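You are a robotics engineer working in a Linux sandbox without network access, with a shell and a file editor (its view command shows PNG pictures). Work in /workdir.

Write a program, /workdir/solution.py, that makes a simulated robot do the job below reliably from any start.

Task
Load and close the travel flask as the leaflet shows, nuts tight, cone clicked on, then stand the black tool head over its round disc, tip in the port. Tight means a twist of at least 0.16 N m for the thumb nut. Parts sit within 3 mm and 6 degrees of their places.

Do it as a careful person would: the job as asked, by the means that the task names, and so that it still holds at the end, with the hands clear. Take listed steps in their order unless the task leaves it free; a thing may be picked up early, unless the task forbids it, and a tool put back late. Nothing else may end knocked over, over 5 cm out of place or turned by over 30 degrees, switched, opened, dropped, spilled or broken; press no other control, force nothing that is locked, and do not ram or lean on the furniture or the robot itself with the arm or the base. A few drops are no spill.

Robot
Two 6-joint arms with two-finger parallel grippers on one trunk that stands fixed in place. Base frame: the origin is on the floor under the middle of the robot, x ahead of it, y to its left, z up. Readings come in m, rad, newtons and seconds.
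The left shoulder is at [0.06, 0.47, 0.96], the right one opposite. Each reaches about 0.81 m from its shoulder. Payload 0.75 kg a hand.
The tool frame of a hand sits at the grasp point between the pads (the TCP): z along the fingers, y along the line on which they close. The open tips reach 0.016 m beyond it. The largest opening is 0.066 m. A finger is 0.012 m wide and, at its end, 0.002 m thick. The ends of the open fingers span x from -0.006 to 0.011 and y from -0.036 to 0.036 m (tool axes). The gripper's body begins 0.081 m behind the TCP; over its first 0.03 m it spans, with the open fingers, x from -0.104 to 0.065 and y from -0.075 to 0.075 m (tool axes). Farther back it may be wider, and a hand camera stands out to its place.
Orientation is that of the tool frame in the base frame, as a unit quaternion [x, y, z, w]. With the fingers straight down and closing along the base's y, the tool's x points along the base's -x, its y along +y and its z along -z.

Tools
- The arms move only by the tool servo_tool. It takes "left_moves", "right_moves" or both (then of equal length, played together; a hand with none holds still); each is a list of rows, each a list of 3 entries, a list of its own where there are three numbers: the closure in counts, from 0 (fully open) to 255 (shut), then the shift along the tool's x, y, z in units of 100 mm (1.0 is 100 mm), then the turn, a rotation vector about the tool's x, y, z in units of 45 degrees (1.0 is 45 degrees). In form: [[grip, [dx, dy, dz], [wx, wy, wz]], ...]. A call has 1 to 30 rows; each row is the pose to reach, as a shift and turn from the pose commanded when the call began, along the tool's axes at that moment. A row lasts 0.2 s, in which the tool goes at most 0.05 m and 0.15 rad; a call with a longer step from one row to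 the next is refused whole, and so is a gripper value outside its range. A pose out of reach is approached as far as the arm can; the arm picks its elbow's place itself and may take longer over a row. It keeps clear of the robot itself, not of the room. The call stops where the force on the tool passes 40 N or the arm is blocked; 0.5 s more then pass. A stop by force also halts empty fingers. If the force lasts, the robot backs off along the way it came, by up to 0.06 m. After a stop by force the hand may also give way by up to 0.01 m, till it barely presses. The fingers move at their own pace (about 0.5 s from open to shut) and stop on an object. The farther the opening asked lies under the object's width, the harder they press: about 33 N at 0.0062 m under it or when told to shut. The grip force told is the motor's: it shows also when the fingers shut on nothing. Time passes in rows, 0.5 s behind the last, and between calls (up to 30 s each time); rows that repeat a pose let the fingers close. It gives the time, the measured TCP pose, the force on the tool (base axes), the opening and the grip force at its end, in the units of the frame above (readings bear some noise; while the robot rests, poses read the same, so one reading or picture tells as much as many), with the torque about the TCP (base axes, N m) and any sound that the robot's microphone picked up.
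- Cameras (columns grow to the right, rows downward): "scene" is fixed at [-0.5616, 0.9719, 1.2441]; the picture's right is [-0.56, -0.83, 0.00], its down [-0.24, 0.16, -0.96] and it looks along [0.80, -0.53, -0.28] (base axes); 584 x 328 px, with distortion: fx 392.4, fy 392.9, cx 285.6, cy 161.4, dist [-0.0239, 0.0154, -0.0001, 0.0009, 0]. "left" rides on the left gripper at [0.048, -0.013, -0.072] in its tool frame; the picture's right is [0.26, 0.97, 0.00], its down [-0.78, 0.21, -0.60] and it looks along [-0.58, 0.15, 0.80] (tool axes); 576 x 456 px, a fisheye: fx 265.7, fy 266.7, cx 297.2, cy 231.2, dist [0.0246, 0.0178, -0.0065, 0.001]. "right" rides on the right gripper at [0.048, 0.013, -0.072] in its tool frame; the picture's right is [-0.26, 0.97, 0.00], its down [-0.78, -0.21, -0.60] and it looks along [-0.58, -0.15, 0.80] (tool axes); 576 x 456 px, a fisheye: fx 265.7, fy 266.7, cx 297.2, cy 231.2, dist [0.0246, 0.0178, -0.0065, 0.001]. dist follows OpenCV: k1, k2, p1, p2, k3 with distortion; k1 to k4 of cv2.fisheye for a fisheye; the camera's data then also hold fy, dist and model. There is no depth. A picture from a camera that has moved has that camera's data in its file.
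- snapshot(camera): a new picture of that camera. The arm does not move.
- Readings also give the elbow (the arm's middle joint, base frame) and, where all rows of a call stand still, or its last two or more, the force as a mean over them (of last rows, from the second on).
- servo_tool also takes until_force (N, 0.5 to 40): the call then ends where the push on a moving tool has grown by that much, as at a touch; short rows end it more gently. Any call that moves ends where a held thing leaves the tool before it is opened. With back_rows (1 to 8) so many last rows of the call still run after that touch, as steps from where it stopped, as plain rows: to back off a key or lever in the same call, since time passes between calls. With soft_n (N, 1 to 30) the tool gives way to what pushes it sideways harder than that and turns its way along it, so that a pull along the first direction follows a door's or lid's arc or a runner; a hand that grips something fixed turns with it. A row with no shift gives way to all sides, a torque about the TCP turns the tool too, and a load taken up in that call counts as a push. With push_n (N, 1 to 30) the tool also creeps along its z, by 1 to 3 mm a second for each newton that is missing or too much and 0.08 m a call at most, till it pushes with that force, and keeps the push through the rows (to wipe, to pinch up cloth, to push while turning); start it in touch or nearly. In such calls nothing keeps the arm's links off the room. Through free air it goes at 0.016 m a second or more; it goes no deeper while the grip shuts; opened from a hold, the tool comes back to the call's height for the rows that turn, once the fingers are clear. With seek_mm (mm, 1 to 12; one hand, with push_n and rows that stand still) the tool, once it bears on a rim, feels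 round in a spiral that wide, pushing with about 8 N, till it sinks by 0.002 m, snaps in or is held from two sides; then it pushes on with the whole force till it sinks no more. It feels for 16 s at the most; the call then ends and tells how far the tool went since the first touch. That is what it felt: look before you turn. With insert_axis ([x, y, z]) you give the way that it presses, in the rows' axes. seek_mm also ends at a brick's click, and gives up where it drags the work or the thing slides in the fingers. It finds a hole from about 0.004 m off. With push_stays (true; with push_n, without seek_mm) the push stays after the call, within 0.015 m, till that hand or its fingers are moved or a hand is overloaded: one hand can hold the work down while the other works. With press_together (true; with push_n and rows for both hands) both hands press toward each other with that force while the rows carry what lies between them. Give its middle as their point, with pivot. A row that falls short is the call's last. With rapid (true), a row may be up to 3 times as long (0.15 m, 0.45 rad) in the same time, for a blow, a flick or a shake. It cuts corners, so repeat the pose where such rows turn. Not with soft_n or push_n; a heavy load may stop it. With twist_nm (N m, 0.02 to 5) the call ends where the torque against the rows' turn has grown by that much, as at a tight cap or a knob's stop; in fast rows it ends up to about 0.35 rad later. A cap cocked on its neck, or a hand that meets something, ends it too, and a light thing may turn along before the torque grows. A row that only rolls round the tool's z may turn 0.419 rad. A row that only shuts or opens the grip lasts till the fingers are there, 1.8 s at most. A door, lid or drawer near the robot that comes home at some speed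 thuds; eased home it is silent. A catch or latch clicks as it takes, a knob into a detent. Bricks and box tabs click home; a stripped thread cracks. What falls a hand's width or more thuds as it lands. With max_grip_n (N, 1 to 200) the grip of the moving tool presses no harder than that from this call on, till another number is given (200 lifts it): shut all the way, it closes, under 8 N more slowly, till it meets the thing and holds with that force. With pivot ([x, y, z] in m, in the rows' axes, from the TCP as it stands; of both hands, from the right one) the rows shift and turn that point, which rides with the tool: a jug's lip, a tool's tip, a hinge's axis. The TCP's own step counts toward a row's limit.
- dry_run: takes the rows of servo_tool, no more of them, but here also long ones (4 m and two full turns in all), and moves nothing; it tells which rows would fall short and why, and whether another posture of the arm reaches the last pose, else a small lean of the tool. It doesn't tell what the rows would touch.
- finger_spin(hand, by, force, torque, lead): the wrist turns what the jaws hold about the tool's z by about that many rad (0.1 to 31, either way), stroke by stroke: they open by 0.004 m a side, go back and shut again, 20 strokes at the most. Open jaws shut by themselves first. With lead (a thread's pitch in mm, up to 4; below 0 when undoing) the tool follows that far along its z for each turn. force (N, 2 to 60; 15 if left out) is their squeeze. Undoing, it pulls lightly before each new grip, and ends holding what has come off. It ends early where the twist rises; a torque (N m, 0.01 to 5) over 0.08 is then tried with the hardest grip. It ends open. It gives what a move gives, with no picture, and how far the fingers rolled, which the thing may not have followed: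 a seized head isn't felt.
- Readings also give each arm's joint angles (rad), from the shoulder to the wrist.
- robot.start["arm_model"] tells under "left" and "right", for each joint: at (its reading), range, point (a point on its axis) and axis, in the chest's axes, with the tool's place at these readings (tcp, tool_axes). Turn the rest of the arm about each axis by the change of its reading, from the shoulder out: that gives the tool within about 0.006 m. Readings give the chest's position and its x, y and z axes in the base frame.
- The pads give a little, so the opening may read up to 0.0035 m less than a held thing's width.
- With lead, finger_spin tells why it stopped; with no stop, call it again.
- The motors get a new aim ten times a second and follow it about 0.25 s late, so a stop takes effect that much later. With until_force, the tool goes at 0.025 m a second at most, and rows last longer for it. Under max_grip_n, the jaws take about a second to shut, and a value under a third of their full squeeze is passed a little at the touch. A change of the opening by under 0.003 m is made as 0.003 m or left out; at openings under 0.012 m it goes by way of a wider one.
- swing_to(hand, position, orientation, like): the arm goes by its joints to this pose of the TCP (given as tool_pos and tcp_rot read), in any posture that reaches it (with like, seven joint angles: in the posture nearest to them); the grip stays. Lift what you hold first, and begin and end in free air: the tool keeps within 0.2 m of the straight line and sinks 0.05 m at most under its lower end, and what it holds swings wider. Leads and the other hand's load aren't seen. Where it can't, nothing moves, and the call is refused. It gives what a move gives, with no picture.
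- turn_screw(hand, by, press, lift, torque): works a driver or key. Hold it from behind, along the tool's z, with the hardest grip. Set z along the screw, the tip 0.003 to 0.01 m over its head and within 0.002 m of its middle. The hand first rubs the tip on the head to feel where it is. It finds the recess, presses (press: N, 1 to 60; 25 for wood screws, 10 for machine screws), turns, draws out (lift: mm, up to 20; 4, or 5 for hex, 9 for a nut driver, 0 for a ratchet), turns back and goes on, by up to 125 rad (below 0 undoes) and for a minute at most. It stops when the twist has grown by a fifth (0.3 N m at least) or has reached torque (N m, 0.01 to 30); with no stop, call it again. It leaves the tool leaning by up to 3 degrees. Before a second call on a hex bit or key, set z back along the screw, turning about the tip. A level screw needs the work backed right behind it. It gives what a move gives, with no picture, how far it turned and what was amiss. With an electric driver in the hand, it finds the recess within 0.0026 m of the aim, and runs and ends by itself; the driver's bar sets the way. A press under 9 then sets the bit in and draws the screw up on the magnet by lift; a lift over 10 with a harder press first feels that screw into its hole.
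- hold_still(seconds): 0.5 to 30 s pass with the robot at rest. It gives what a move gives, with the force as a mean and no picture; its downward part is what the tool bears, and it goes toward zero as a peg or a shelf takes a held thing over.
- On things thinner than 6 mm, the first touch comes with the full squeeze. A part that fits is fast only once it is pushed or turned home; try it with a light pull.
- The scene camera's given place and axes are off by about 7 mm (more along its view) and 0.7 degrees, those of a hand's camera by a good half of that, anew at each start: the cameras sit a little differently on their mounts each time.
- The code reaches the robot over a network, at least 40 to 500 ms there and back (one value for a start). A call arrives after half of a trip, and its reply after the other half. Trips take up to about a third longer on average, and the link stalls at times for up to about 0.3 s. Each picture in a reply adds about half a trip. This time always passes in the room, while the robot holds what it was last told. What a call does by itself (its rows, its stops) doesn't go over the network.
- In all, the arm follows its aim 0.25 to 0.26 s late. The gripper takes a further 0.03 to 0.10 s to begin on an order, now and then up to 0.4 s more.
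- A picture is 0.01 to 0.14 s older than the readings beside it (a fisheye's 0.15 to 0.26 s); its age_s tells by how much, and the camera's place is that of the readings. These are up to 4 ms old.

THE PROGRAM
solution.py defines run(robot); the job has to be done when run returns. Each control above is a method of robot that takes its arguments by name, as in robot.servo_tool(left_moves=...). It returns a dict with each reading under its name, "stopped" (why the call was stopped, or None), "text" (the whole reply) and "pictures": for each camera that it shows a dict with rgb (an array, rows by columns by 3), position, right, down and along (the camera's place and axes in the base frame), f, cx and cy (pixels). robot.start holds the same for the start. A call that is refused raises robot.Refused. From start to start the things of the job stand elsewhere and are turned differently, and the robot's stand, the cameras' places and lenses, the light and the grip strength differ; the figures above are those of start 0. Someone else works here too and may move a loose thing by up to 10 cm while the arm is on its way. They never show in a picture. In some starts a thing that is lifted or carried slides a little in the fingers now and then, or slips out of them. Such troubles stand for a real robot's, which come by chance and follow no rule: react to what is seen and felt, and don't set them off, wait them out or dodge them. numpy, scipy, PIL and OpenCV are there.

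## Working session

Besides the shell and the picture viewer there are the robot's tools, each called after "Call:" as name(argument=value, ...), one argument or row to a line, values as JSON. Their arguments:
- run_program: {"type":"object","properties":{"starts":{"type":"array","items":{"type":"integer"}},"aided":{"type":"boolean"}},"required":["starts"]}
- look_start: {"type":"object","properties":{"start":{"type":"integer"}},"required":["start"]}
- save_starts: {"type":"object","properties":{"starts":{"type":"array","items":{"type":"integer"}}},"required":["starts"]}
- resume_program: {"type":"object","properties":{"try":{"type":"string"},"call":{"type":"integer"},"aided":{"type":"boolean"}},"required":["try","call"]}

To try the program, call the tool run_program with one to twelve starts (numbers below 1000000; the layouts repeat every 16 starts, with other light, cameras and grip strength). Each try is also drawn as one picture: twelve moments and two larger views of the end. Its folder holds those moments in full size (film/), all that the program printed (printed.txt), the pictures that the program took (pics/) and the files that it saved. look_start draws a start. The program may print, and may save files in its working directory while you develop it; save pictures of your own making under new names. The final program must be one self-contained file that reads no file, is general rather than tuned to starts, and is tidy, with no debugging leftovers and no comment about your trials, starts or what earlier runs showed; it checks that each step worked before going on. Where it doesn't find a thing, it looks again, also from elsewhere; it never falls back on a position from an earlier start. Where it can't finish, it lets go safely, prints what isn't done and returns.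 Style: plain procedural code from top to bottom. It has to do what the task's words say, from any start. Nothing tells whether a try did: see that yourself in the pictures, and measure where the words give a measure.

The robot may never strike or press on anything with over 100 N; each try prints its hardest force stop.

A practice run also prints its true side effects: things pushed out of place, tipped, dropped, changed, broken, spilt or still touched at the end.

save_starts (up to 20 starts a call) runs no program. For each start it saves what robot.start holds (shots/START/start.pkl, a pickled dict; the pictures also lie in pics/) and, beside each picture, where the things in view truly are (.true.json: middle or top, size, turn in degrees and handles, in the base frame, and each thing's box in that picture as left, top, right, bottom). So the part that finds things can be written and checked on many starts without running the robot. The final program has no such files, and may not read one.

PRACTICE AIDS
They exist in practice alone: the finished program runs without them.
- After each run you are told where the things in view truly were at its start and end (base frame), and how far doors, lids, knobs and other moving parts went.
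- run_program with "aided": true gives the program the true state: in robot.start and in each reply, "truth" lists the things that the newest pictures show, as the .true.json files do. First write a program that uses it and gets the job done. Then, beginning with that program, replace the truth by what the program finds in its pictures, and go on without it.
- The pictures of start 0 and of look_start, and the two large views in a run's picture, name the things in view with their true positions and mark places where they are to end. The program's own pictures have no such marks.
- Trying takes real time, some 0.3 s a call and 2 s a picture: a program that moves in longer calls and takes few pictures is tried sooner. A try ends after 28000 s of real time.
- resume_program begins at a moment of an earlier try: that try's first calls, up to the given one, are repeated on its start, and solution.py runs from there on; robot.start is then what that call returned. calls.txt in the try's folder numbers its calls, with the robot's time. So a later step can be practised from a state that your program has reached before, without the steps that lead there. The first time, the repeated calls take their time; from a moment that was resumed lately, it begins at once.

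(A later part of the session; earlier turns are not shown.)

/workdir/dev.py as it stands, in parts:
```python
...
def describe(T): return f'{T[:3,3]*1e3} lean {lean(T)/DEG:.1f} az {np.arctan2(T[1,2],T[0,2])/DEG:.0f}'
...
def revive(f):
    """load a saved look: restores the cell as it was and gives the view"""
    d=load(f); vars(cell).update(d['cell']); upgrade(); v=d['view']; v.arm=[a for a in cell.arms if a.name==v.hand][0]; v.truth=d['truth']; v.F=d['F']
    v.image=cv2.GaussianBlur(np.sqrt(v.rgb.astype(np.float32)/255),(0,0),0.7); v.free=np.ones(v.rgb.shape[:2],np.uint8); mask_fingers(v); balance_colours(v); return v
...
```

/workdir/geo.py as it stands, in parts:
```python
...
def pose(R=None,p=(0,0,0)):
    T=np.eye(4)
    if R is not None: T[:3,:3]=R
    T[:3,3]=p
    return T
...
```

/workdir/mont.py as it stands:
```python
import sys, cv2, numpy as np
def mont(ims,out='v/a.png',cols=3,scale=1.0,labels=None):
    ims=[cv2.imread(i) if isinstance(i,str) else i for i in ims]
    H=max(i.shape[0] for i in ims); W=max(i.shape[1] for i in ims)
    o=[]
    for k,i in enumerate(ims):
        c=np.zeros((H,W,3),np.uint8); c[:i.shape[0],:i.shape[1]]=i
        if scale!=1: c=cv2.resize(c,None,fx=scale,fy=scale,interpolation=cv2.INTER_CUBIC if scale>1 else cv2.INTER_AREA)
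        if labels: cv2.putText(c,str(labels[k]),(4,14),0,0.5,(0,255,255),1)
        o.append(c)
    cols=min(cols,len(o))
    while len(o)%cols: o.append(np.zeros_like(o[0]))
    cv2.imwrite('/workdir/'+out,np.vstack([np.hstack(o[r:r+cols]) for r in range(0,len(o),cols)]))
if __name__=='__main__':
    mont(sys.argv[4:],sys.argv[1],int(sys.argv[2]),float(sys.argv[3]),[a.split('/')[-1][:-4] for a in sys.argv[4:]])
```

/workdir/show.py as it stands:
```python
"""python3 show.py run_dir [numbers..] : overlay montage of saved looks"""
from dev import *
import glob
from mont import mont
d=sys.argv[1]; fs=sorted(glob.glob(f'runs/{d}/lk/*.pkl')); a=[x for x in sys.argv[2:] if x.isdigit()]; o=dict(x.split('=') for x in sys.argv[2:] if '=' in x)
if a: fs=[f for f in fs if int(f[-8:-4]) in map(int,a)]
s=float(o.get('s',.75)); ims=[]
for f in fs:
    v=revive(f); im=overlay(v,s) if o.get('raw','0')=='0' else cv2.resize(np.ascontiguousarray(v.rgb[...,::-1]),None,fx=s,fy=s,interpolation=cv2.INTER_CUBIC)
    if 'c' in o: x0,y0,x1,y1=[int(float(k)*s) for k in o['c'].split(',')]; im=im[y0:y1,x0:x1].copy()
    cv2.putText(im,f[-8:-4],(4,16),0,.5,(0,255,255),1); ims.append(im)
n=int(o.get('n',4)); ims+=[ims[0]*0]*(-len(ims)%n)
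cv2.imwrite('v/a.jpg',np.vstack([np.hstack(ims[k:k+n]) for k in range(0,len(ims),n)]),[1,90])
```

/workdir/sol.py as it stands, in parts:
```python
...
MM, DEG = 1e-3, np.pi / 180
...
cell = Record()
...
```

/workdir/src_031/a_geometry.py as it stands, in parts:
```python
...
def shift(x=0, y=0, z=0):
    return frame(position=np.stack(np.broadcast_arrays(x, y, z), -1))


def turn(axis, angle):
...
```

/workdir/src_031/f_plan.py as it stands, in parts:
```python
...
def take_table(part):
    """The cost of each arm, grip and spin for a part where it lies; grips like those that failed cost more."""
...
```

```bash
cd /workdir && for s in 10004 10008 20000 20002 20007 20014; do echo "## $s"; grep -E 'TESTDROP|search|plan|checkpoint|FAILED|Error|File' runs/032_start$s/log.txt | sed -e 's/  */ /g' -e 's/^\[\([0-9]*\) [0-9]*s\]/\1/' | cut -c1-120 | awk '/find the parts/{f=1} f' | grep -v 'last False' | uniq -f1 -w40 ; done
```

```text
## 10004
37 == checkpoint 37 find the parts
57 plan teal puck 0 last True to [-18. -31.1 36. ] 0 lean 31
63 search teal puck [ -43.1 -200. -0.2] lean 1.6 az 44 sup 0.89 col 0.65 n 41
63 plan teal puck 0 last True to [-18. -31.1 36. ] 0 lean 24
81 TESTDROP teal puck [-21. -31.3 94.3] lean 1.7 az 42
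89 search teal puck [-16.2 -32.1 38.1] lean 7.9 az 172 sup 0.74 col 0.60 n 222
89 plan teal puck 0 last True to [-18. -31.1 36. ] 0 lean 8
121 == checkpoint 121 load the teal puck
140 plan purple puck 0 last True to [-17.8 31.2 36. ] 0 lean 31
159 TESTDROP purple puck [-19.8 32.7 96.3] lean 0.7 az 115
167 search purple puck [-18.7 31.3 34.1] lean 0.7 az -84 sup 0.76 col 0.46 n 211
167 == checkpoint 167 load the purple puck
188 plan orange puck 0 last True to [36.1 -0.1 36. ] 0 lean 31
206 TESTDROP orange puck [ -9.7 -5.8 115.8] lean 1.0 az -111
214 search orange puck [50.5 -4.8 64. ] lean 120.8 az 149 sup 0.55 col 0.43 n 178
214 plan dislodge orange puck 0 1.38
256 plan orange puck 0 last True to [36.1 -0.1 36. ] 0 lean 38
262 search orange puck [ -27.5 -202. 3.6] lean 9.9 az -163 sup 0.70 col 0.79 n 124
262 plan orange puck 0 last True to [36.1 -0.1 36. ] 0 lean 31
287 == checkpoint 287 load the orange puck
## 10008
44 == checkpoint 44 find the parts
65 plan teal puck 0 last True to [-17.9 -31.2 36. ] 0 lean 24
83 TESTDROP teal puck [-17.8 -31.7 96.4] lean 0.6 az -39
91 search teal puck [-19. -30.1 36.9] lean 1.2 az -55 sup 0.69 col 0.63 n 193
91 == checkpoint 91 load the teal puck
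113 plan purple puck 0 last True to [-17.9 31.2 36. ] 0 lean 24
132 TESTDROP purple puck [-17.6 31.2 97.1] lean 0.3 az -128
140 search purple puck [-18.4 31.1 35.3] lean 0.5 az -166 sup 0.68 col 0.44 n 234
140 == checkpoint 140 load the purple puck
161 plan orange puck 0 last True to [36.1 0. 36. ] 0 lean 24
193 TESTDROP orange puck [-16.6 -12.4 108.3] lean 0.9 az -22
201 search orange puck [26.1 -6. 42.8] lean 16.1 az 31 sup 0.62 col 0.47 n 249
201 plan orange puck 0 last True to [36.1 0. 36. ] 0 lean 16
231 == checkpoint 231 load the orange puck
## 20000
37 == checkpoint 37 find the parts
37 plan lid 0 last True to [ 0.1 0.1 88. ] 0 lean 0
56 TESTDROP lid [ -3. 4.9 121.1] lean 1.1 az -24
64 search lid [ -3. 5.3 111.6] lean 14.7 az 179 sup 0.74 col 0.92 n 466
64 plan lid 0 last True to [ 0.1 0.1 88. ] 0 lean 8
89 == checkpoint 89 lay the lid on
109 plan first nut 0 last True to [ 0.3 83.2 106. ] 0 lean 0
129 TESTDROP first nut [ 4.3 80. 133.3] lean 4.5 az -28
137 search first nut [27.1 55.9 96.2] lean 5.1 az 3 sup 0.69 col 0.47 n 128
156 plan first nut 0 last True to [ 0.3 83.2 106. ] 0 lean 0
182 search first nut [ 0. 83.5 115.9] lean 178.7 az -13 sup 0.70 col 0.55 n 170
227 plan first nut 0 last True to [ 0.3 83.2 106. ] 0 lean 46
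368 == checkpoint 368 tighten the first nut
395 plan second nut 0 last True to [ 0.7 -80.4 106. ] 0 lean 46
416 TESTDROP second nut [ -12.5 -106.6 143.4] lean 2.5 az -52
424 search second nut [ -14.6 -223.9 -4.4] lean 2.4 az 36 sup 0.82 col 0.90 n 64
445 plan second nut 0 last True to [ 0.7 -80.4 106. ] 0 lean 0
570 == checkpoint 570 tighten the second nut
570 plan disc 0 last True to [-6.2 2. 94. ] 0 lean 24
589 TESTDROP disc [ 4.3 -14.2 133.6] lean 1.1 az -41
597 search disc [ 2.9 -12.2 98.6] lean 9.2 az 124 sup 0.74 col 0.88 n 273
597 plan disc 0 last True to [-6.2 2. 94. ] 0 lean 9
623 == checkpoint 623 lay the disc in
623 plan cone 0 last True to [ -5.9 1.8 103. ] 0 lean 1
639 TESTDROP cone [ 6.5 -3.1 144.1] lean 0.7 az -42
646 search cone [ 8. -3.8 111. ] lean 18.9 az -24 sup 0.73 col 0.82 n 202
646 plan cone 0 last True to [ -5.9 1.8 103. ] 0 lean 19
683 == checkpoint 683 click the cone on
## 20002
37 == checkpoint 37 find the parts
37 plan lid 0 last True to [-0. 0. 88.] 0 lean 0
56 TESTDROP lid [ 4.9 -22.6 131.5] lean 1.3 az -54
64 search lid [ 4.4 -22.6 102.9] lean 8.9 az 90 sup 0.80 col 0.84 n 484
64 plan lid 0 last True to [-0. 0. 88.] 0 lean 9
94 == checkpoint 94 lay the lid on
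118 plan first nut 0 last True to [ 0.3 83.1 106. ] 0 lean 24
138 TESTDROP first nut [ -9.8 63.8 140.3] lean 2.3 az -131
147 search first nut [-9.9 64.5 99.6] lean 1.5 az -115 sup 0.76 col 0.51 n 131
147 plan first nut 0 last True to [ 0.3 83.1 106. ] 0 lean 1
255 == checkpoint 255 tighten the first nut
255 plan second nut 1 last True to [ 1.2 -80. 106. ] 0 lean 21
317 FAILED tighten the second nut Trouble('the second nut could not be gripped') ['fasten_nut', 'put_in', 'try_to_put_in
## 20007
36 == checkpoint 36 find the parts
36 plan lid 0 last True to [-0. 0. 88.] 0 lean 0
55 TESTDROP lid [ 7.4 -18.3 139.3] lean 0.7 az -69
63 search lid [ 7.2 -17.8 102.6] lean 8.6 az 90 sup 0.80 col 0.84 n 491
63 plan lid 0 last True to [-0. 0. 88.] 0 lean 9
88 == checkpoint 88 lay the lid on
109 plan first nut 0 last True to [ 0.2 83.1 106. ] 0 lean 0
128 TESTDROP first nut [ 8.9 69.2 140. ] lean 5.2 az -27
136 search first nut [ 8.2 69.6 99.2] lean 2.8 az -25 sup 0.76 col 0.44 n 129
136 plan first nut 0 last True to [ 0.2 83.1 106. ] 0 lean 3
243 == checkpoint 243 tighten the first nut
243 plan second nut 1 last True to [ 0.1 -82.6 106. ] 0 lean 16
263 TESTDROP second nut [ 5.9 -102.9 137.3] lean 0.4 az -39
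271 search second nut [ -52.3 -223.2 10. ] lean 179.6 az -79 sup 0.75 col 0.93 n 86
271 FAILED tighten the second nut Trouble('no hand can bring the second nut to its place') ['fasten_nut', 'put_in', 'try
## 20014
37 == checkpoint 37 find the parts
37 plan lid 0 last True to [ 0. -0. 88.] 0 lean 0
44 search lid [-18.9 206.3 0. ] lean 0.3 az 135 sup 0.74 col 0.93 n 172
44 plan lid 0 last True to [ 0. -0. 88.] 0 lean 0
59 TESTDROP lid [ 8.6 -12.4 130.1] lean 0.3 az -59
67 search lid [ 8.9 -18.1 101.7] lean 8.7 az 93 sup 0.74 col 0.83 n 468
67 plan lid 0 last True to [ 0. -0. 88.] 0 lean 9
93 == checkpoint 93 lay the lid on
116 plan first nut 0 last True to [ 0.2 83.1 106. ] 0 lean 0
134 TESTDROP first nut [ 5.8 78.7 136.6] lean 5.1 az -32
142 search first nut [29.7 54.4 96.6] lean 5.4 az 8 sup 0.66 col 0.52 n 128
142 plan first nut 0 last True to [ 0.2 83.1 106. ] 0 lean 5
174 search first nut [ -1.3 83.1 115.3] lean 176.2 az 53 sup 0.64 col 0.51 n 170
199 search first nut [ -53.8 -248.6 -4.8] lean 29.0 az 10 sup 0.64 col 0.76 n 66
217 search first nut [ -53.6 -243.3 11.8] lean 80.6 az -84 sup 0.51 col 0.87 n 68
220 search first nut [ -53.4 -239.8 5.6] lean 97.4 az -86 sup 0.50 col 0.85 n 81
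257 search first nut [ -51.8 -250.4 -6. ] lean 2.7 az -97 sup 0.55 col 0.66 n 65
257 plan first nut 0 last True to [ 0.2 83.1 106. ] 0 lean 21
262 search first nut [ -52.6 -240.9 3.9] lean 93.0 az -85 sup 0.67 col 0.85 n 81
274 FAILED tighten the first nut Trouble('the first nut could not be gripped') ['fasten_nut', 'put_in', 'try_to_put_in',
```

```bash
cd /workdir && cat src/d_vision.py; grep -n "MISHAPS" -B3 -A3 src/a_geometry.py
```

```text
# ---------------------------------------------------------------- pictures

def new_view(arm, picture):
    rgb = np.asarray(picture["rgb"])
    return Record(arm=arm, q=arm.q, opening=arm.opening, rgb=rgb, camera=camera_pose(arm),
                  image=cv2.GaussianBlur(np.sqrt(rgb.astype(np.float32) / 255), (0, 0), 0.7),
                  focal=np.array([picture["f"], picture["fy"]]), centre=np.array([picture["cx"], picture["cy"]]),
                  lens=np.r_[picture["dist"][::-1], 1], free=np.ones(rgb.shape[:2], np.uint8))


def project(view, points):
    """The pixels at which points appear in a fisheye picture."""
    local = (points - view.camera[:3, 3]) @ view.camera[:3, :3]
    off = length(local[..., :2]) + 1e-12
    angle = np.minimum(np.arctan2(off, local[..., 2]), 1.6)
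    return local[..., :2] * (angle * np.polyval(view.lens, angle ** 2) / off)[..., None] * view.focal + view.centre


def sample(image, pixels):
    """An image's values at a table of pixels; 0 outside it."""
    table = np.atleast_2d(pixels[..., 0]), np.atleast_2d(pixels[..., 1])
    values = cv2.remap(image, *(t.astype(np.float32) for t in table), cv2.INTER_LINEAR)
    return values.reshape(pixels.shape[:-1] + image.shape[2:])


def mask_fingers(view):
    """Mark the pixels that show the room: within the lens' circle and not behind a finger."""
    free = np.zeros_like(view.free)
    cv2.circle(free, (round(view.centre[0]), round(view.centre[1])), round(1.12 * view.focal[0]), 1, -1)
    free[:3] = free[round(view.centre[1] + 0.55 * view.focal[1]):] = free[:, :3] = free[:, -3:] = 0
    tool = view.camera @ inverse(view.arm.mount @ nudge(view.arm.state[MOUNT]))
    for finger in project(view, apply(tool, finger_points(view.opening, FINGER_SEEN))):
        for a, b in zip(finger, finger[1:]):
            cv2.fillConvexPoly(free, cv2.convexHull(np.round(np.r_[a, b]).astype(np.int32)), 0)
    view.free = cv2.erode(free, np.ones((5, 5), np.uint8))


def bodies(without=()):
    """Shape and pose of the flask and of all parts whose places are known."""
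    return [(shape, cell.flask @ T) for shape, T in FIXTURES] + [
        (part.shape, pose_of(part)) for part in cell.parts
        if part.pose is not None and not any(part is other for other in without)]


def pose_of(part):
    return tool_pose(part.arm) @ part.in_hand if part.arm else part.pose


def visible(view, points, screens):
    seen = sample(view.free, project(view, points)) > 0
    for shape, T in screens:
        seen[seen] = ~screened(shape, T, view.camera[:3, 3], points[seen])
    return seen


def edge_strengths(view, curve, pivot, cover, dark_side):
    """Scan the picture across a curve.

    Returns the strength of the edges at half-pixel steps, and how far each point of the curve
    moves along its scan when the pivot is nudged.
    """
    points = curve[:, :3]
    pixels = project(view, points)
    along = unit(project(view, points + 1e-4 * curve[:, 3:]) - pixels)
    across = along[:, ::-1] * [1, -1]
    pull = np.stack([((project(view, points + 1e-4 * axis) - pixels) * across).sum(1) for axis in np.eye(3)], 1) / 1e-4
    slope = np.c_[pull @ pivot[:3, :3], np.cross(points - pivot[:3, 3], pull) @ pivot[:3, :3]]
    scan = pixels[:, None] + across[:, None] * (np.arange(-2 * cover, 2 * cover + 1) / 2)[:, None]
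    shade = sum(sample(view.image, scan + k * along[:, None]) for k in (-1, 0, 1)) / 3
    change = np.gradient(shade, 0.5, axis=1)
    strength = np.maximum(change.sum(2), 0) / np.sqrt(3) if dark_side else length(change)
    return strength * sample(view.free, scan), slope


def search_step(strength, slope, start, covariance, rng):
    """The nudge that lays the most points on edges, by ever narrower random sampling."""
    cover = strength.shape[1] // 2
    merit = (strength / (strength + 0.025)).astype(np.float32)
    rows, stiffness = np.arange(len(merit)), np.linalg.inv(covariance)
    mean, scatter = np.zeros(6), covariance
    for _ in range(7):
        blur = np.clip(0.45 * np.sqrt(((slope @ scatter) * slope).sum(1).mean()), 1.5, 9)
        steps = mean + rng.standard_normal((1000, 6)) @ np.linalg.cholesky(scatter).T
        columns = np.clip(steps @ (2 * slope.T) + cover + 0.5, 0, 2 * cover).astype(int)
        score = cv2.GaussianBlur(merit, (0, 1), blur)[rows, columns].mean(1)
        score -= 0.002 * (((start + steps) @ stiffness) * (start + steps)).sum(1)
        best = steps[np.argsort(-score)[:35]]
        mean, scatter = best.mean(0), 1.4 * np.cov(best.T) + 1e-6 * covariance
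    return mean


def nearest_edges(strength, window):
    """For each scan the offset, in pixels, and the strength of the best edge near its middle."""
    offsets = (np.arange(strength.shape[1]) - strength.shape[1] // 2) / 2
    before, middle, after = strength[:, :-2], strength[:, 1:-1], strength[:, 2:]
    peaks = middle * (middle >= before) * (middle > after)
    best = np.arange(len(peaks)), np.argmax(peaks * np.exp(-0.5 * (offsets[1:-1] / window) ** 2), 1)
    a, b, c = before[best], middle[best], after[best]
    return offsets[1:-1][best[1]] + 0.5 * np.clip(0.5 * (a - c) / (a - 2 * b + c - 1e-9), -1, 1), peaks[best]


def fit(edges, views, guess, covariance, dark_side=False, seed=0):
    """Move a body from a guessed pose till its edges lie on edges in the pictures.

    edges(T, view) gives the curve that the body shows at pose T. The result tells the pose, how
    firmly the pictures fix it, how many points were in view and what share of them found an edge.
    With a seed the search begins at a random pose round the guess.
    """
    rng, stiffness = np.random.default_rng(seed), np.linalg.inv(covariance)
    T = guess @ nudge(rng.multivariate_normal(np.zeros(6), covariance) * 0.8 * (seed > 0))
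    result = Record(pose=guess, firmness=np.zeros((6, 6)), count=0, support=0.0)
    for search, window in ((1, 0), (0.12, 0), (0, 2), (0, 1.3), (0, 1), (0, 1)):
        curves = [(view, edges(T, view)) for view in views]
        scans = [edge_strengths(view, curve, T, 50 if search else 4, dark_side) for view, curve in curves if len(curve)]
        if sum(len(slope) for _, slope in scans) < 12:
            return result
        strength, slope = (np.vstack(column) for column in zip(*scans))
        if search:
            few, strayed = slice(None, None, len(slope) // 260 + 1), gap(guess, T) * search ** 0.5
            T = T @ nudge(search_step(strength[few], slope[few], strayed, covariance * search, rng))
            continue
        offset, peak = nearest_edges(strength, window)
        sharp, step = np.clip(peak / 0.008 - 0.7, 0, 1), np.zeros(6)
        for _ in range(4):
            trust = sharp / (1 + ((offset - slope @ step) / window) ** 2) ** 2
            firmness = slope.T @ (slope * trust[:, None])
            step = np.linalg.solve(firmness + stiffness, slope.T @ (trust * offset) - stiffness @ gap(guess, T))
        T = T @ nudge(step)
    return Record(pose=T, firmness=firmness, count=len(slope), support=trust.mean())


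def learn(arm, predict, measured, firmness):
    """Kalman update of an arm's state from a fitted camera pose; predict maps states to that pose."""
    for _ in range(3):
        now = predict(arm.state)
        slope = gap(now, predict(arm.state + 1e-5 * np.eye(30))).T / 1e-5
        covariance = slope @ arm.doubt @ slope.T
        gain = arm.doubt @ slope.T @ np.linalg.inv(covariance)
        arm.state = arm.state + gain @ gap(now, measured)
    left = np.linalg.inv(np.linalg.inv(covariance) + firmness)
    arm.doubt = arm.doubt - gain @ (covariance - left) @ gain.T


def calibrate_mount(arm, views):
    """Find how the camera sits on the hand from the outlines of the fingers."""
    for view in views:
        view.camera = arm.mount
    found = fit(lambda T, view: apply_to_curve(T @ inverse(arm.mount), finger_edges(view.opening)),
                views, arm.mount, np.diag(DOUBT[MOUNT] ** 2), dark_side=True)
    if found.support < 0.5:
        return False
    learn(arm, lambda state: arm.mount @ nudge(state[..., MOUNT]), arm.mount @ inverse(found.pose) @ arm.mount,
          found.firmness * 4)
    return True


(X0, Y0), (X1, Y1) = BOARD
BOARD_EDGES = np.vstack([line((X0, Y0, 0), (X0, Y1, 0), 110), line((X1, Y0, 0), (X1, Y1, 0), 110),
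                         line((X0, Y0, 0), (X1, Y0, 0), 40), line((X0, Y1, 0), (X1, Y1, 0), 40)])
FLASK_RIMS = np.vstack([circle(96.8 * MM, 88.3 * MM, 130), circle(68.4 * MM, 88.9 * MM, 60)])


def flask_edges(eye):
    """The edges of the flask and of the parts seated on it that face the eye."""
    riders = bodies([part for part in cell.parts if not part.seated])[1:]
    return np.vstack([apply_to_curve(cell.flask, FLASK_RIMS)] + [outline(*body, eye) for body in riders])


def landmarks(eye):
    """The edges by which the hands find their places; the flask's only while it is sure to stand still."""
    return np.vstack([BOARD_EDGES, flask_edges(eye)]) if cell.flask_still else BOARD_EDGES


def localise(view):
    """Find the camera's pose from the edges of board and flask, and let the arm learn from it."""
    arm = view.arm
    if arm.looked_from is not None:
        kept = np.ones(30)
        kept[LOCAL] = np.exp(-length((view.q - arm.looked_from) * [4, 4, 4, 2, 2, 1]) - 0.05)
        arm.state = arm.state * kept
        arm.doubt = arm.doubt * np.outer(kept, kept) + np.diag((1 - kept ** 2) * DOUBT ** 2)
    arm.looked_from = view.q
    view.camera = guess = camera_pose(arm, view.q)
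    mask_fingers(view)
    slope = gap(guess, camera_pose(arm, view.q, arm.state + 1e-5 * np.eye(30))).T / 1e-5
    screens, marks = bodies(), landmarks(guess[:3, 3])

    def edges(T, view):
        moved = apply_to_curve(T @ inverse(guess), marks)
        seen = Record(**{**vars(view), "camera": guess @ inverse(T) @ guess})
        return moved[visible(seen, marks[:, :3], screens)]

    covariance = slope @ arm.doubt @ slope.T
    found = fit(edges, [view], guess, covariance)
    unsure = covariance[:3, :3].trace() > (5 * MM) ** 2
    for seed in range(1, 16 if unsure else 5 if found.support < 0.55 else 1):
        found = max(found, fit(edges, [view], guess, covariance, seed=seed), key=lambda each: each.support)
    view.support = found.support
    view.localised = found.support > 0.4 and found.count > 30
    if view.localised:
        learn(arm, lambda state: camera_pose(arm, view.q, state), guess @ inverse(found.pose) @ guess, found.firmness)
        view.camera = camera_pose(arm, view.q)
    return view.localised


def level_grid(low, high, z, step):
    x, y = np.meshgrid(np.arange(low[0], high[0], step), np.arange(low[1], high[1], step), indexing="ij")
    return np.stack([x, y, np.full_like(x, z)], -1)


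def ring_response(image, radius, step):
    """For each cell of a top view, how much of a circle round it runs along edges."""
    dx, dy = (cv2.Sobel(image, cv2.CV_32F, *order) / 8 for order in ((0, 1), (1, 0)))
    power = (dx ** 2 + dy ** 2).sum(2)
    scale = np.sqrt(power) / (np.sqrt(power) + 0.03) / (power + 1e-9)
    half = int(radius / step) + 4
    x, y = np.mgrid[-half:half + 1, -half:half + 1] * step
    band = np.exp(-0.5 * ((np.hypot(x, y) - radius) / (0.6 * step + 0.015 * radius)) ** 2)
    band, angle = band / band.sum(), 2 * np.arctan2(y, x)
    return (cv2.filter2D((dx ** 2 - dy ** 2).sum(2) * scale, -1, band * np.cos(angle))
            + cv2.filter2D(2 * (dx * dy).sum(2) * scale, -1, band * np.sin(angle)))


def spot_flask(view):
    """The point on the board under what looks most like the flask's two rims."""
    step = 2 * MM
    grid = level_grid((0.15, -0.4), (0.8, 0.6), BOARD_HEIGHT + FLANGE, step)
    image = sample(view.image, project(view, grid))
    response = np.minimum(ring_response(image, 68 * MM, step), ring_response(image, 97 * MM, step))
    return grid[np.unravel_index(response.argmax(), response.shape)] - FLANGE * UP
30-    """A part has slipped out of the fingers."""
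31-
32-
33:MISHAPS = Trouble, Lost, np.linalg.LinAlgError
34-
35-
36-# ---------------------------------------------------------------- geometry
```

```bash
cd /workdir && cat R; ./R 032_start20002 255 290 190
```

```text
#!/bin/bash
# R run from to [width]: log lines between two call numbers
awk -v a=$2 -v b=$3 '{n=substr($1,2)+0} /^\[/ && n>=a && n<=b' runs/$1/log.txt | grep -v "None | stops so far" | sed -e 's/  */ /g' -e 's/\[ /[/g' -e 's/ \]/]/g' -e 's/^\[\([0-9]*\) [0-9]*s\]/\1/' -e 's/true-est/t-e/' | cut -c1-${4:-190}
255 flask [-2.3 3. 0.2 0. -0. 2.4] sup 0.72 n 631
255 == checkpoint 255 tighten the first nut
255 cost second nut 4.63
255 plan second nut 1 last True to [1.2 -80. 106.] 0 lean 21
259 refit second nut [-100.2 -235.5 1.4] lean 12.4 az -156 sup 0.75 col 0.96 n 65 chg [0.9 -2.9 2.5 -7.3 -6.6 -0.] | t-e [-0.3 -0.8 -1.8] tilt 0
259 cost second nut 4.59
259 plan second nut 1 last True to [1.2 -80. 106.] 0 lean 19
262 refit second nut [-102.3 -237.5 -0.2] lean 0.0 az 97 sup 0.71 col 0.95 n 65 chg [-2.3 -2.2 -0.9 -5.4 11.1 -0.7] | t-e [0.3 0.5 -0.5] tilt 0
262 cost second nut 4.85
262 plan second nut 1 last True to [1.2 -80. 106.] 0 lean 31
265 refit second nut [-105.7 -239.1 -2.] lean 14.1 az 32 sup 0.86 col 0.85 n 54 chg [-3.3 -1.7 -1.8 -7.8 11.7 -0.] | t-e [2.1 1.2 1.6] tilt 0
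265 cost second nut 4.98
265 plan second nut 1 last True to [1.2 -80. 106.] 0 lean 18
269 refit second nut [-102.7 -237. 0.] lean 0.0 az 113 sup 0.64 col 0.94 n 54 chg [2.4 1.9 2.9 7.7 -11.7 0.1] | t-e [0.7 0. -0.7] tilt 0
269 cost second nut 4.81
269 plan second nut 1 last True to [1.2 -80. 106.] 0 lean 31
273 refit second nut [-105.6 -239.6 -2.5] lean 14.1 az 35 sup 0.88 col 0.90 n 54 chg [-2.9 -2.6 -2.5 -8.3 11.3 0.] | t-e [2.1 1.5 2.] tilt 0
273 cost second nut 5.01
273 plan second nut 1 last True to [1.2 -80. 106.] 0 lean 19
277 refit second nut [-102.3 -237.1 -0.] lean 0.0 az -21 sup 0.64 col 0.95 n 54 chg [2.7 2.1 3.4 8.3 -11.3 -0.1] | t-e [0.3 0.1 -0.6] tilt 0
277 cost second nut 4.82
277 plan second nut 1 last True to [1.2 -80. 106.] 0 lean 31
281 refit second nut [-105.5 -239.5 -2.4] lean 13.9 az 35 sup 0.87 col 0.91 n 54 chg [-3.1 -2.4 -2.4 -8.3 11.1 -0.] | t-e [2. 1.4 2.] tilt 0
281 cost second nut 5.00
281 plan second nut 1 last True to [1.2 -80. 106.] 0 lean 19
285 refit second nut [-102.2 -237.1 -0.1] lean 0.0 az 136 sup 0.69 col 0.95 n 54 chg [2.7 2. 3.2 8.2 -11.1 0.2] | t-e [0.2 0.1 -0.6] tilt 0
285 cost second nut 4.82
285 plan second nut 1 last True to [1.2 -80. 106.] 0 lean 31
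289 refit second nut [-105.6 -239.3 -2.3] lean 14.3 az 34 sup 0.85 col 0.90 n 54 chg [-3.3 -2.3 -2.2 -8.2 11.6 -0.] | t-e [2.1 1.3 1.9] tilt 0
289 cost second nut 4.97
289 plan second nut 1 last True to [1.2 -80. 106.] 0 lean 18
```

```bash
cd /workdir && export OMP_NUM_THREADS=1 && ls runs/032_start20007/lk | tail -4; ./R 032_start20007 262 275; cat > t33.py <<'EOF'
from dev import *
sol.note=lambda *a:None
v=revive('runs/032_start20007/lk/0271.pkl')
p=[p for p in cell.parts if p.name=='second nut'][0]
for o in cell.parts: print(o.name,describe(o.pose))
p.pose=shift(-.0523,-.2232,.010)@turn(Y,179.6*DEG)
for z in (.010,.012,.014,.0153):
    p.pose[2,3]=z; print(z,take_table(p).min(2).round(1))
print(v.truth['thumb nut'],v.F)
EOF
python3 t33.py; python3 show.py 032_start20007 271 s=1.5
```

```text
0258.pkl
0262.pkl
0267.pkl
0271.pkl
262 in hand second nut [-2.5 -82.8 132.1] lean 0.3 az -62 sup 0.69 col 0.52 n 50 chg [-0. 0.1 0.1 -0. 0.1 -0.] | t-e [-0.6 -0.1 -0.8] tilt 0
263 TESTDROP second nut [5.9 -102.9 137.3] lean 0.4 az -39
264 ! servo_tool None | heard: thud
271 search second nut [-52.3 -223.2 10.] lean 179.6 az -79 sup 0.75 col 0.93 n 86
271 FAILED tighten the second nut Trouble('no hand can bring the second nut to its place') ['fasten_nut', 'put_in', 'try_to_put_in', 'fetch', 'dislodge']
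272 END calls 272 clock 564.5 cpu 55 real 1099 MB 260
lid [-0.   0.3 88. ] lean 0.0 az 0
disc [  51.9 -213.9   -0.3] lean 0.7 az -176
teal puck [ -97.7 -347.4   -0.1] lean 0.8 az 143
purple puck [  98.8 -344.2   -0.2] lean 0.4 az -176
orange puck [  18.  -390.1   -2.2] lean 13.3 az -95
tool head [ 188.2 -275.4   -1.4] lean 82.0 az 89
cone [ -68.1 -154.4    0. ] lean 0.8 az -82
first nut [ -0.9  83.6 100.7] lean 0.0 az 0
second nut [   5.4 -103.4  138.1] lean 0.5 az -89
0.01 [[inf inf inf inf inf inf inf inf inf inf inf inf inf inf inf inf inf inf inf inf inf inf inf]
 [inf inf inf inf inf inf inf inf inf inf inf inf inf inf inf inf inf inf inf inf inf inf inf]]
0.012 [[inf inf inf inf inf inf inf inf inf inf inf inf inf inf inf inf inf inf inf inf inf inf inf]
 [inf inf inf inf inf inf inf inf inf inf inf inf inf inf inf inf inf inf inf inf inf inf inf]]
0.014 [[inf inf inf inf inf inf inf inf inf inf inf inf inf inf inf inf inf inf inf inf inf inf 3.3]
 [inf inf inf inf inf inf inf inf inf inf inf inf inf inf inf inf inf inf inf inf inf 2.3 3.1]]
0.0153 [[inf inf inf inf inf inf inf inf inf inf inf inf inf inf inf inf inf inf inf inf inf inf 2.7]
 [inf inf inf inf inf inf inf inf inf inf inf inf inf inf inf inf inf inf inf 3.1 inf 1.8 2.6]]
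[{'name': 'thumb nut', 'centre': [0.414, -0.141, 0.815], 'size': [0.024, 0.024, 0.015], 'yaw': 4.0, 'tilt': 180, 'foot_top_z': [0.808, 0.823]}, {'name': 'thumb nut', 'centre': [0.464, 0.163, 0.915], 'size': [0.024, 0.024, 0.015], 'yaw': -52.0, 'tilt': 0, 'foot_top_z': [0.908, 0.923]}] [0.5 0.1 0.8]
```

View /workdir/v/a.jpg

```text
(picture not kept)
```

```bash
cd /workdir && ./R 032_start20014 174 275 175 | grep -v -e ' cost ' -e 'force' -e risen
```

```text
174 search first nut [-1.3 83.1 115.3] lean 176.2 az 53 sup 0.64 col 0.51 n 170
174 plan first nut 0 last False to [-55.3 -239.7 14.] 100 lean 36
178 refit first nut [0.2 84.5 117.9] lean 178.5 az -155 sup 0.78 col 0.30 n 84 chg [-1.6 1.6 -2.4 3.7 3.7 0.] | t-e [-0. -2.5 -3.2] tilt 180
181 refit first nut [0.1 84.1 116.8] lean 178.1 az -121 sup 0.61 col 0.35 n 83 chg [0.1 -0.4 1.1 1. -0.4 0.] | t-e [0. -1.9 -2.2] tilt 180
182 grip first nut [0.4 -0.1 -1.2 0. -0.1 -0.2]
186 in hand first nut [-0.3 84.2 147.8] lean 177.8 az -130 sup 0.78 col 0.32 n 71 chg [0.1 -0.2 -0.4 -0.5 0.3 0.] | t-e [0.5 -2. -2.1] tilt 180
190 in hand first nut [-55.8 -241. 45.] lean 99.4 az -46 sup 0.58 col 0.89 n 71 chg [0. 0. 0.4 0.3 -0.3 -0.] | t-e [1.5 -1.6 -0.8] tilt 98
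192 sunk first nut [-1.3 -0.7 1.6 0. -0.3 -0.1]
194 plan first nut 1 last False to [-44.5 -245. 4.9] 46 lean 36
199 refit first nut [-53.9 -238.6 14.9] lean 102.9 az -48 sup 0.24 col 0.68 n 58 chg [0.5 2.4 -1.5 2.6 3.2 0.1] | t-e [0.9 -1.9 -1.2] tilt 90
199 search first nut [-53.8 -248.6 -4.8] lean 29.0 az 10 sup 0.64 col 0.76 n 66
199 plan first nut 1 last False to [-4.6 -140.1 0.] 0 lean 5
203 refit first nut [-51. -249. 3.1] lean 27.1 az 11 sup 0.53 col 0.66 n 66 chg [-1.3 -1.1 8.2 -0.3 -2. 0.] | t-e [-0.4 2.3 2.1] tilt 90
203 plan first nut 1 last False to [-4.6 -140.1 0.] 0 lean 5
206 refit first nut [-51.5 -248.1 3.3] lean 27.6 az 3 sup 0.56 col 0.67 n 65 chg [-0.6 0.9 -0. 3.8 0.9 0.] | t-e [-0. 1.9 1.9] tilt 90
209 refit first nut [-50.9 -249.2 3.4] lean 26.6 az 9 sup 0.46 col 0.74 n 65 chg [0.5 -1.2 0.4 -2.9 -1.3 0.] | t-e [-0.5 2.7 1.8] tilt 90
210 grip first nut [1.2 0.3 -0.3 0.2 0.2 -0.]
213 plan first nut 1 last False to [-4.6 -140.1 0.] 0 lean 4
217 refit first nut [-54.8 -248.9 3.8] lean 34.3 az 15 sup 0.37 col 0.50 n 68 chg [-3.7 0.5 -1.4 -4. 7. -0.] | t-e [-1.3 -2.2 1.9] tilt 90
217 search first nut [-53.6 -243.3 11.8] lean 80.6 az -84 sup 0.51 col 0.87 n 68
217 plan first nut 1 last False to [-44.5 -245. 5.] 46 lean 29
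220 refit first nut [-52.8 -240.8 13.5] lean 97.7 az -85 sup 0.43 col 0.83 n 81 chg [1.1 2.1 -2. 17. -1.1 -0.] | t-e [0.1 -1.6 -0.5] tilt 90
220 search first nut [-53.4 -239.8 5.6] lean 97.4 az -86 sup 0.50 col 0.85 n 81
220 plan first nut 1 last False to [-44.5 -245. 4.9] 46 lean 45
223 refit first nut [-53.5 -241.8 11.8] lean 89.5 az -83 sup 0.69 col 0.92 n 72 chg [-0.3 6.4 1.2 -7.9 2.2 -0.] | t-e [0.7 -0.6 0.1] tilt 90
223 plan first nut 1 last False to [-44.5 -245. 4.9] 46 lean 37
226 refit first nut [-53.6 -242.1 11.9] lean 89.5 az -83 sup 0.62 col 0.89 n 76 chg [-0. 0.1 0.2 0.1 0.2 0.] | t-e [0.7 -0.4 0.] tilt 90
229 refit first nut [-51.8 -240.4 14.1] lean 100.3 az -86 sup 0.48 col 0.71 n 81 chg [1.9 2.2 -1.4 10.7 -3.2 -0.] | t-e [-0.7 -2.1 -0.7] tilt 90
229 plan first nut 1 last False to [-44.5 -245. 4.8] 46 lean 36
232 refit first nut [-54.6 -238.2 11.8] lean 105.5 az -79 sup 0.55 col 0.55 n 81 chg [-2.7 -2.7 -1.9 5.3 6.8 -0.] | t-e [1.3 -4.6 2.2] tilt 90
232 plan first nut 1 last False to [-44.7 -250.3 14.2] 100 lean 10
236 refit first nut [-54. -239.9 13.8] lean 98.6 az -83 sup 0.46 col 0.80 n 82 chg [0.4 2.4 1.2 -7. -3.1 0.] | t-e [1. -2.6 -0.6] tilt 90
239 refit first nut [-53.1 -241.2 12.1] lean 89.4 az -84 sup 0.48 col 0.87 n 78 chg [0.7 -1.5 1.6 -9.1 -1.2 0.] | t-e [0.3 -1.2 -0.1] tilt 90
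239 plan first nut 1 last False to [-44.5 -245. 4.9] 46 lean 37
243 refit first nut [-53.8 -242.1 11.8] lean 88.9 az -83 sup 0.66 col 0.88 n 76 chg [-0.8 -0.3 0.9 -0.5 1.2 -0.] | t-e [0.9 -0.3 0.1] tilt 90
246 refit first nut [-53.8 -239.1 10.8] lean 100.7 az -81 sup 0.55 col 0.68 n 81 chg [0.4 -1. -3. 11.8 1.3 0.] | t-e [0.6 -3.5 2.7] tilt 90
246 plan first nut 1 last False to [-55.5 -245. 5.] 46 lean 9
250 refit first nut [-53.6 -241.6 12.] lean 90.7 az -81 sup 0.69 col 0.87 n 71 chg [-0.1 1.7 2.2 -9.9 0.2 -0.] | t-e [0.4 -0.9 0.1] tilt 90
250 plan first nut 1 last False to [-44.5 -245. 4.9] 46 lean 39
254 refit first nut [-53.8 -242. 11.8] lean 89.6 az -83 sup 0.65 col 0.89 n 76 chg [-0.3 -0.2 0.4 -1.1 -1.9 0.] | t-e [0.9 -0.4 0.2] tilt 90
257 refit first nut [-52. -240.2 14.] lean 100.1 az -86 sup 0.42 col 0.70 n 81 chg [2.1 2.2 -1.6 10.4 -2.7 0.] | t-e [-0.6 -2.3 -0.7] tilt 90
257 search first nut [-51.8 -250.4 -6.] lean 2.7 az -97 sup 0.55 col 0.66 n 65
257 plan first nut 0 last True to [0.2 83.1 106.] 0 lean 21
262 refit first nut [-51.1 -252.8 -0.] lean 0.0 az -161 sup 0.32 col 0.62 n 49 chg [0.7 -2.2 6.1 -2.7 0.3 -0.] | t-e [-0.9 2.8 4.4] tilt 90
262 search first nut [-52.6 -240.9 3.9] lean 93.0 az -85 sup 0.67 col 0.85 n 81
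262 plan first nut 1 last False to [-55.5 -245. 5.] 46 lean 1
267 refit first nut [-53.8 -241.5 12.] lean 89.9 az -81 sup 0.67 col 0.85 n 74 chg [-1.2 8.1 0. -3.1 4.4 -0.] | t-e [0.5 -0.9 0.] tilt 90
267 plan first nut 1 last False to [-44.5 -245. 4.9] 46 lean 38
271 refit first nut [-53.8 -242. 11.9] lean 89.3 az -83 sup 0.73 col 0.88 n 75 chg [-0.1 -0.1 0.5 -0.5 -2.1 -0.] | t-e [0.8 -0.4 0.] tilt 90
274 refit first nut [-53. -239.5 10.8] lean 100.3 az -86 sup 0.53 col 0.75 n 81 chg [1.1 -1.1 -2.4 10.9 -2.9 0.] | t-e [0.4 -3. 2.6] tilt 90
274 FAILED tighten the first nut Trouble('the first nut could not be gripped') ['fasten_nut', 'put_in', 'try_to_put_in', 'fetch']
275 END calls 275 clock 663.1 cpu 172 real 1142 MB 249
```

```bash
cd /workdir && ./R 032_start10002 212 250 175 | grep -v -e ' cost ' -e 'force' -e risen; python3 show.py 032_start10002 212 216 219 227 230 237 n=3 s=1 >/dev/null; ls runs/032_start10002/lk | tail -12 | tr '\n' ' '
```

```text
212 search orange puck [36.6 37.3 64.4] lean 121.1 az -115 sup 0.50 col 0.59 n 162
212 plan dislodge orange puck 0 2.16
216 refit orange puck [35.6 37.1 65.6] lean 117.8 az -115 sup 0.53 col 0.55 n 74 chg [-0.4 1.5 -0.1 -3.3 0.4 0.] | t-e [0.7 0.5 -2.3] tilt 123
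219 look: weak localisation 0.52
219 refit orange puck [36.2 36.8 65.] lean 118.1 az -116 sup 0.69 col 0.56 n 61 chg [0.5 -0.6 0.3 0.1 -1.1 0.] | t-e [0.5 0.6 -1.6] tilt 123
222 grip orange puck [3.6 1.6 -6.8 -0.2 0.2 -0.3]
223 plan dislodge orange puck 0 3.82
226 refit orange puck [35.8 37.5 66.1] lean 118.2 az -115 sup 0.54 col 0.60 n 70 chg [-0.5 0.9 -0.9 0.4 1.2 0.] | t-e [0.4 0.1 -2.6] tilt 123
229 look: weak localisation 0.54
229 refit orange puck [36. 38.1 66.4] lean 119.0 az -116 sup 0.66 col 0.67 n 60 chg [-0.1 0. -0.7 0.6 -0.8 -0.] | t-e [0.4 -0.7 -2.7] tilt 123
232 grip orange puck [2.8 1.8 -5.8 -0.3 0.7 0.1]
233 plan dislodge orange puck 0 2.17
237 refit orange puck [36.3 36.9 65.2] lean 120.8 az -115 sup 0.53 col 0.20 n 115 chg [0.7 -0.8 1.4 1.7 -0.3 0.] | t-e [-0.2 0.3 -0.9] tilt 123
241 search orange puck [31.9 29.3 52.] lean 20.6 az 47 sup 0.37 col 0.39 n 227
244 search orange puck [36.2 37.3 65.1] lean 122.3 az -115 sup 0.51 col 0.33 n 270
247 search orange puck [31.9 29.1 52.2] lean 20.7 az 49 sup 0.35 col 0.45 n 339
250 FAILED load the orange puck error("OpenCV(4.12.0) /io/opencv/modules/imgproc/src/imgwarp.cpp:1703: error: (-215:Assertion failed) !_map1.empty() in function 'remap'\n") ['
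250 Traceback (most recent call last):
250 END calls 250 clock 538.4 cpu 85 real 884 MB 247
0203.pkl 0208.pkl 0212.pkl 0216.pkl 0219.pkl 0226.pkl 0229.pkl 0237.pkl 0241.pkl 0244.pkl 0247.pkl 0250.pkl 
```

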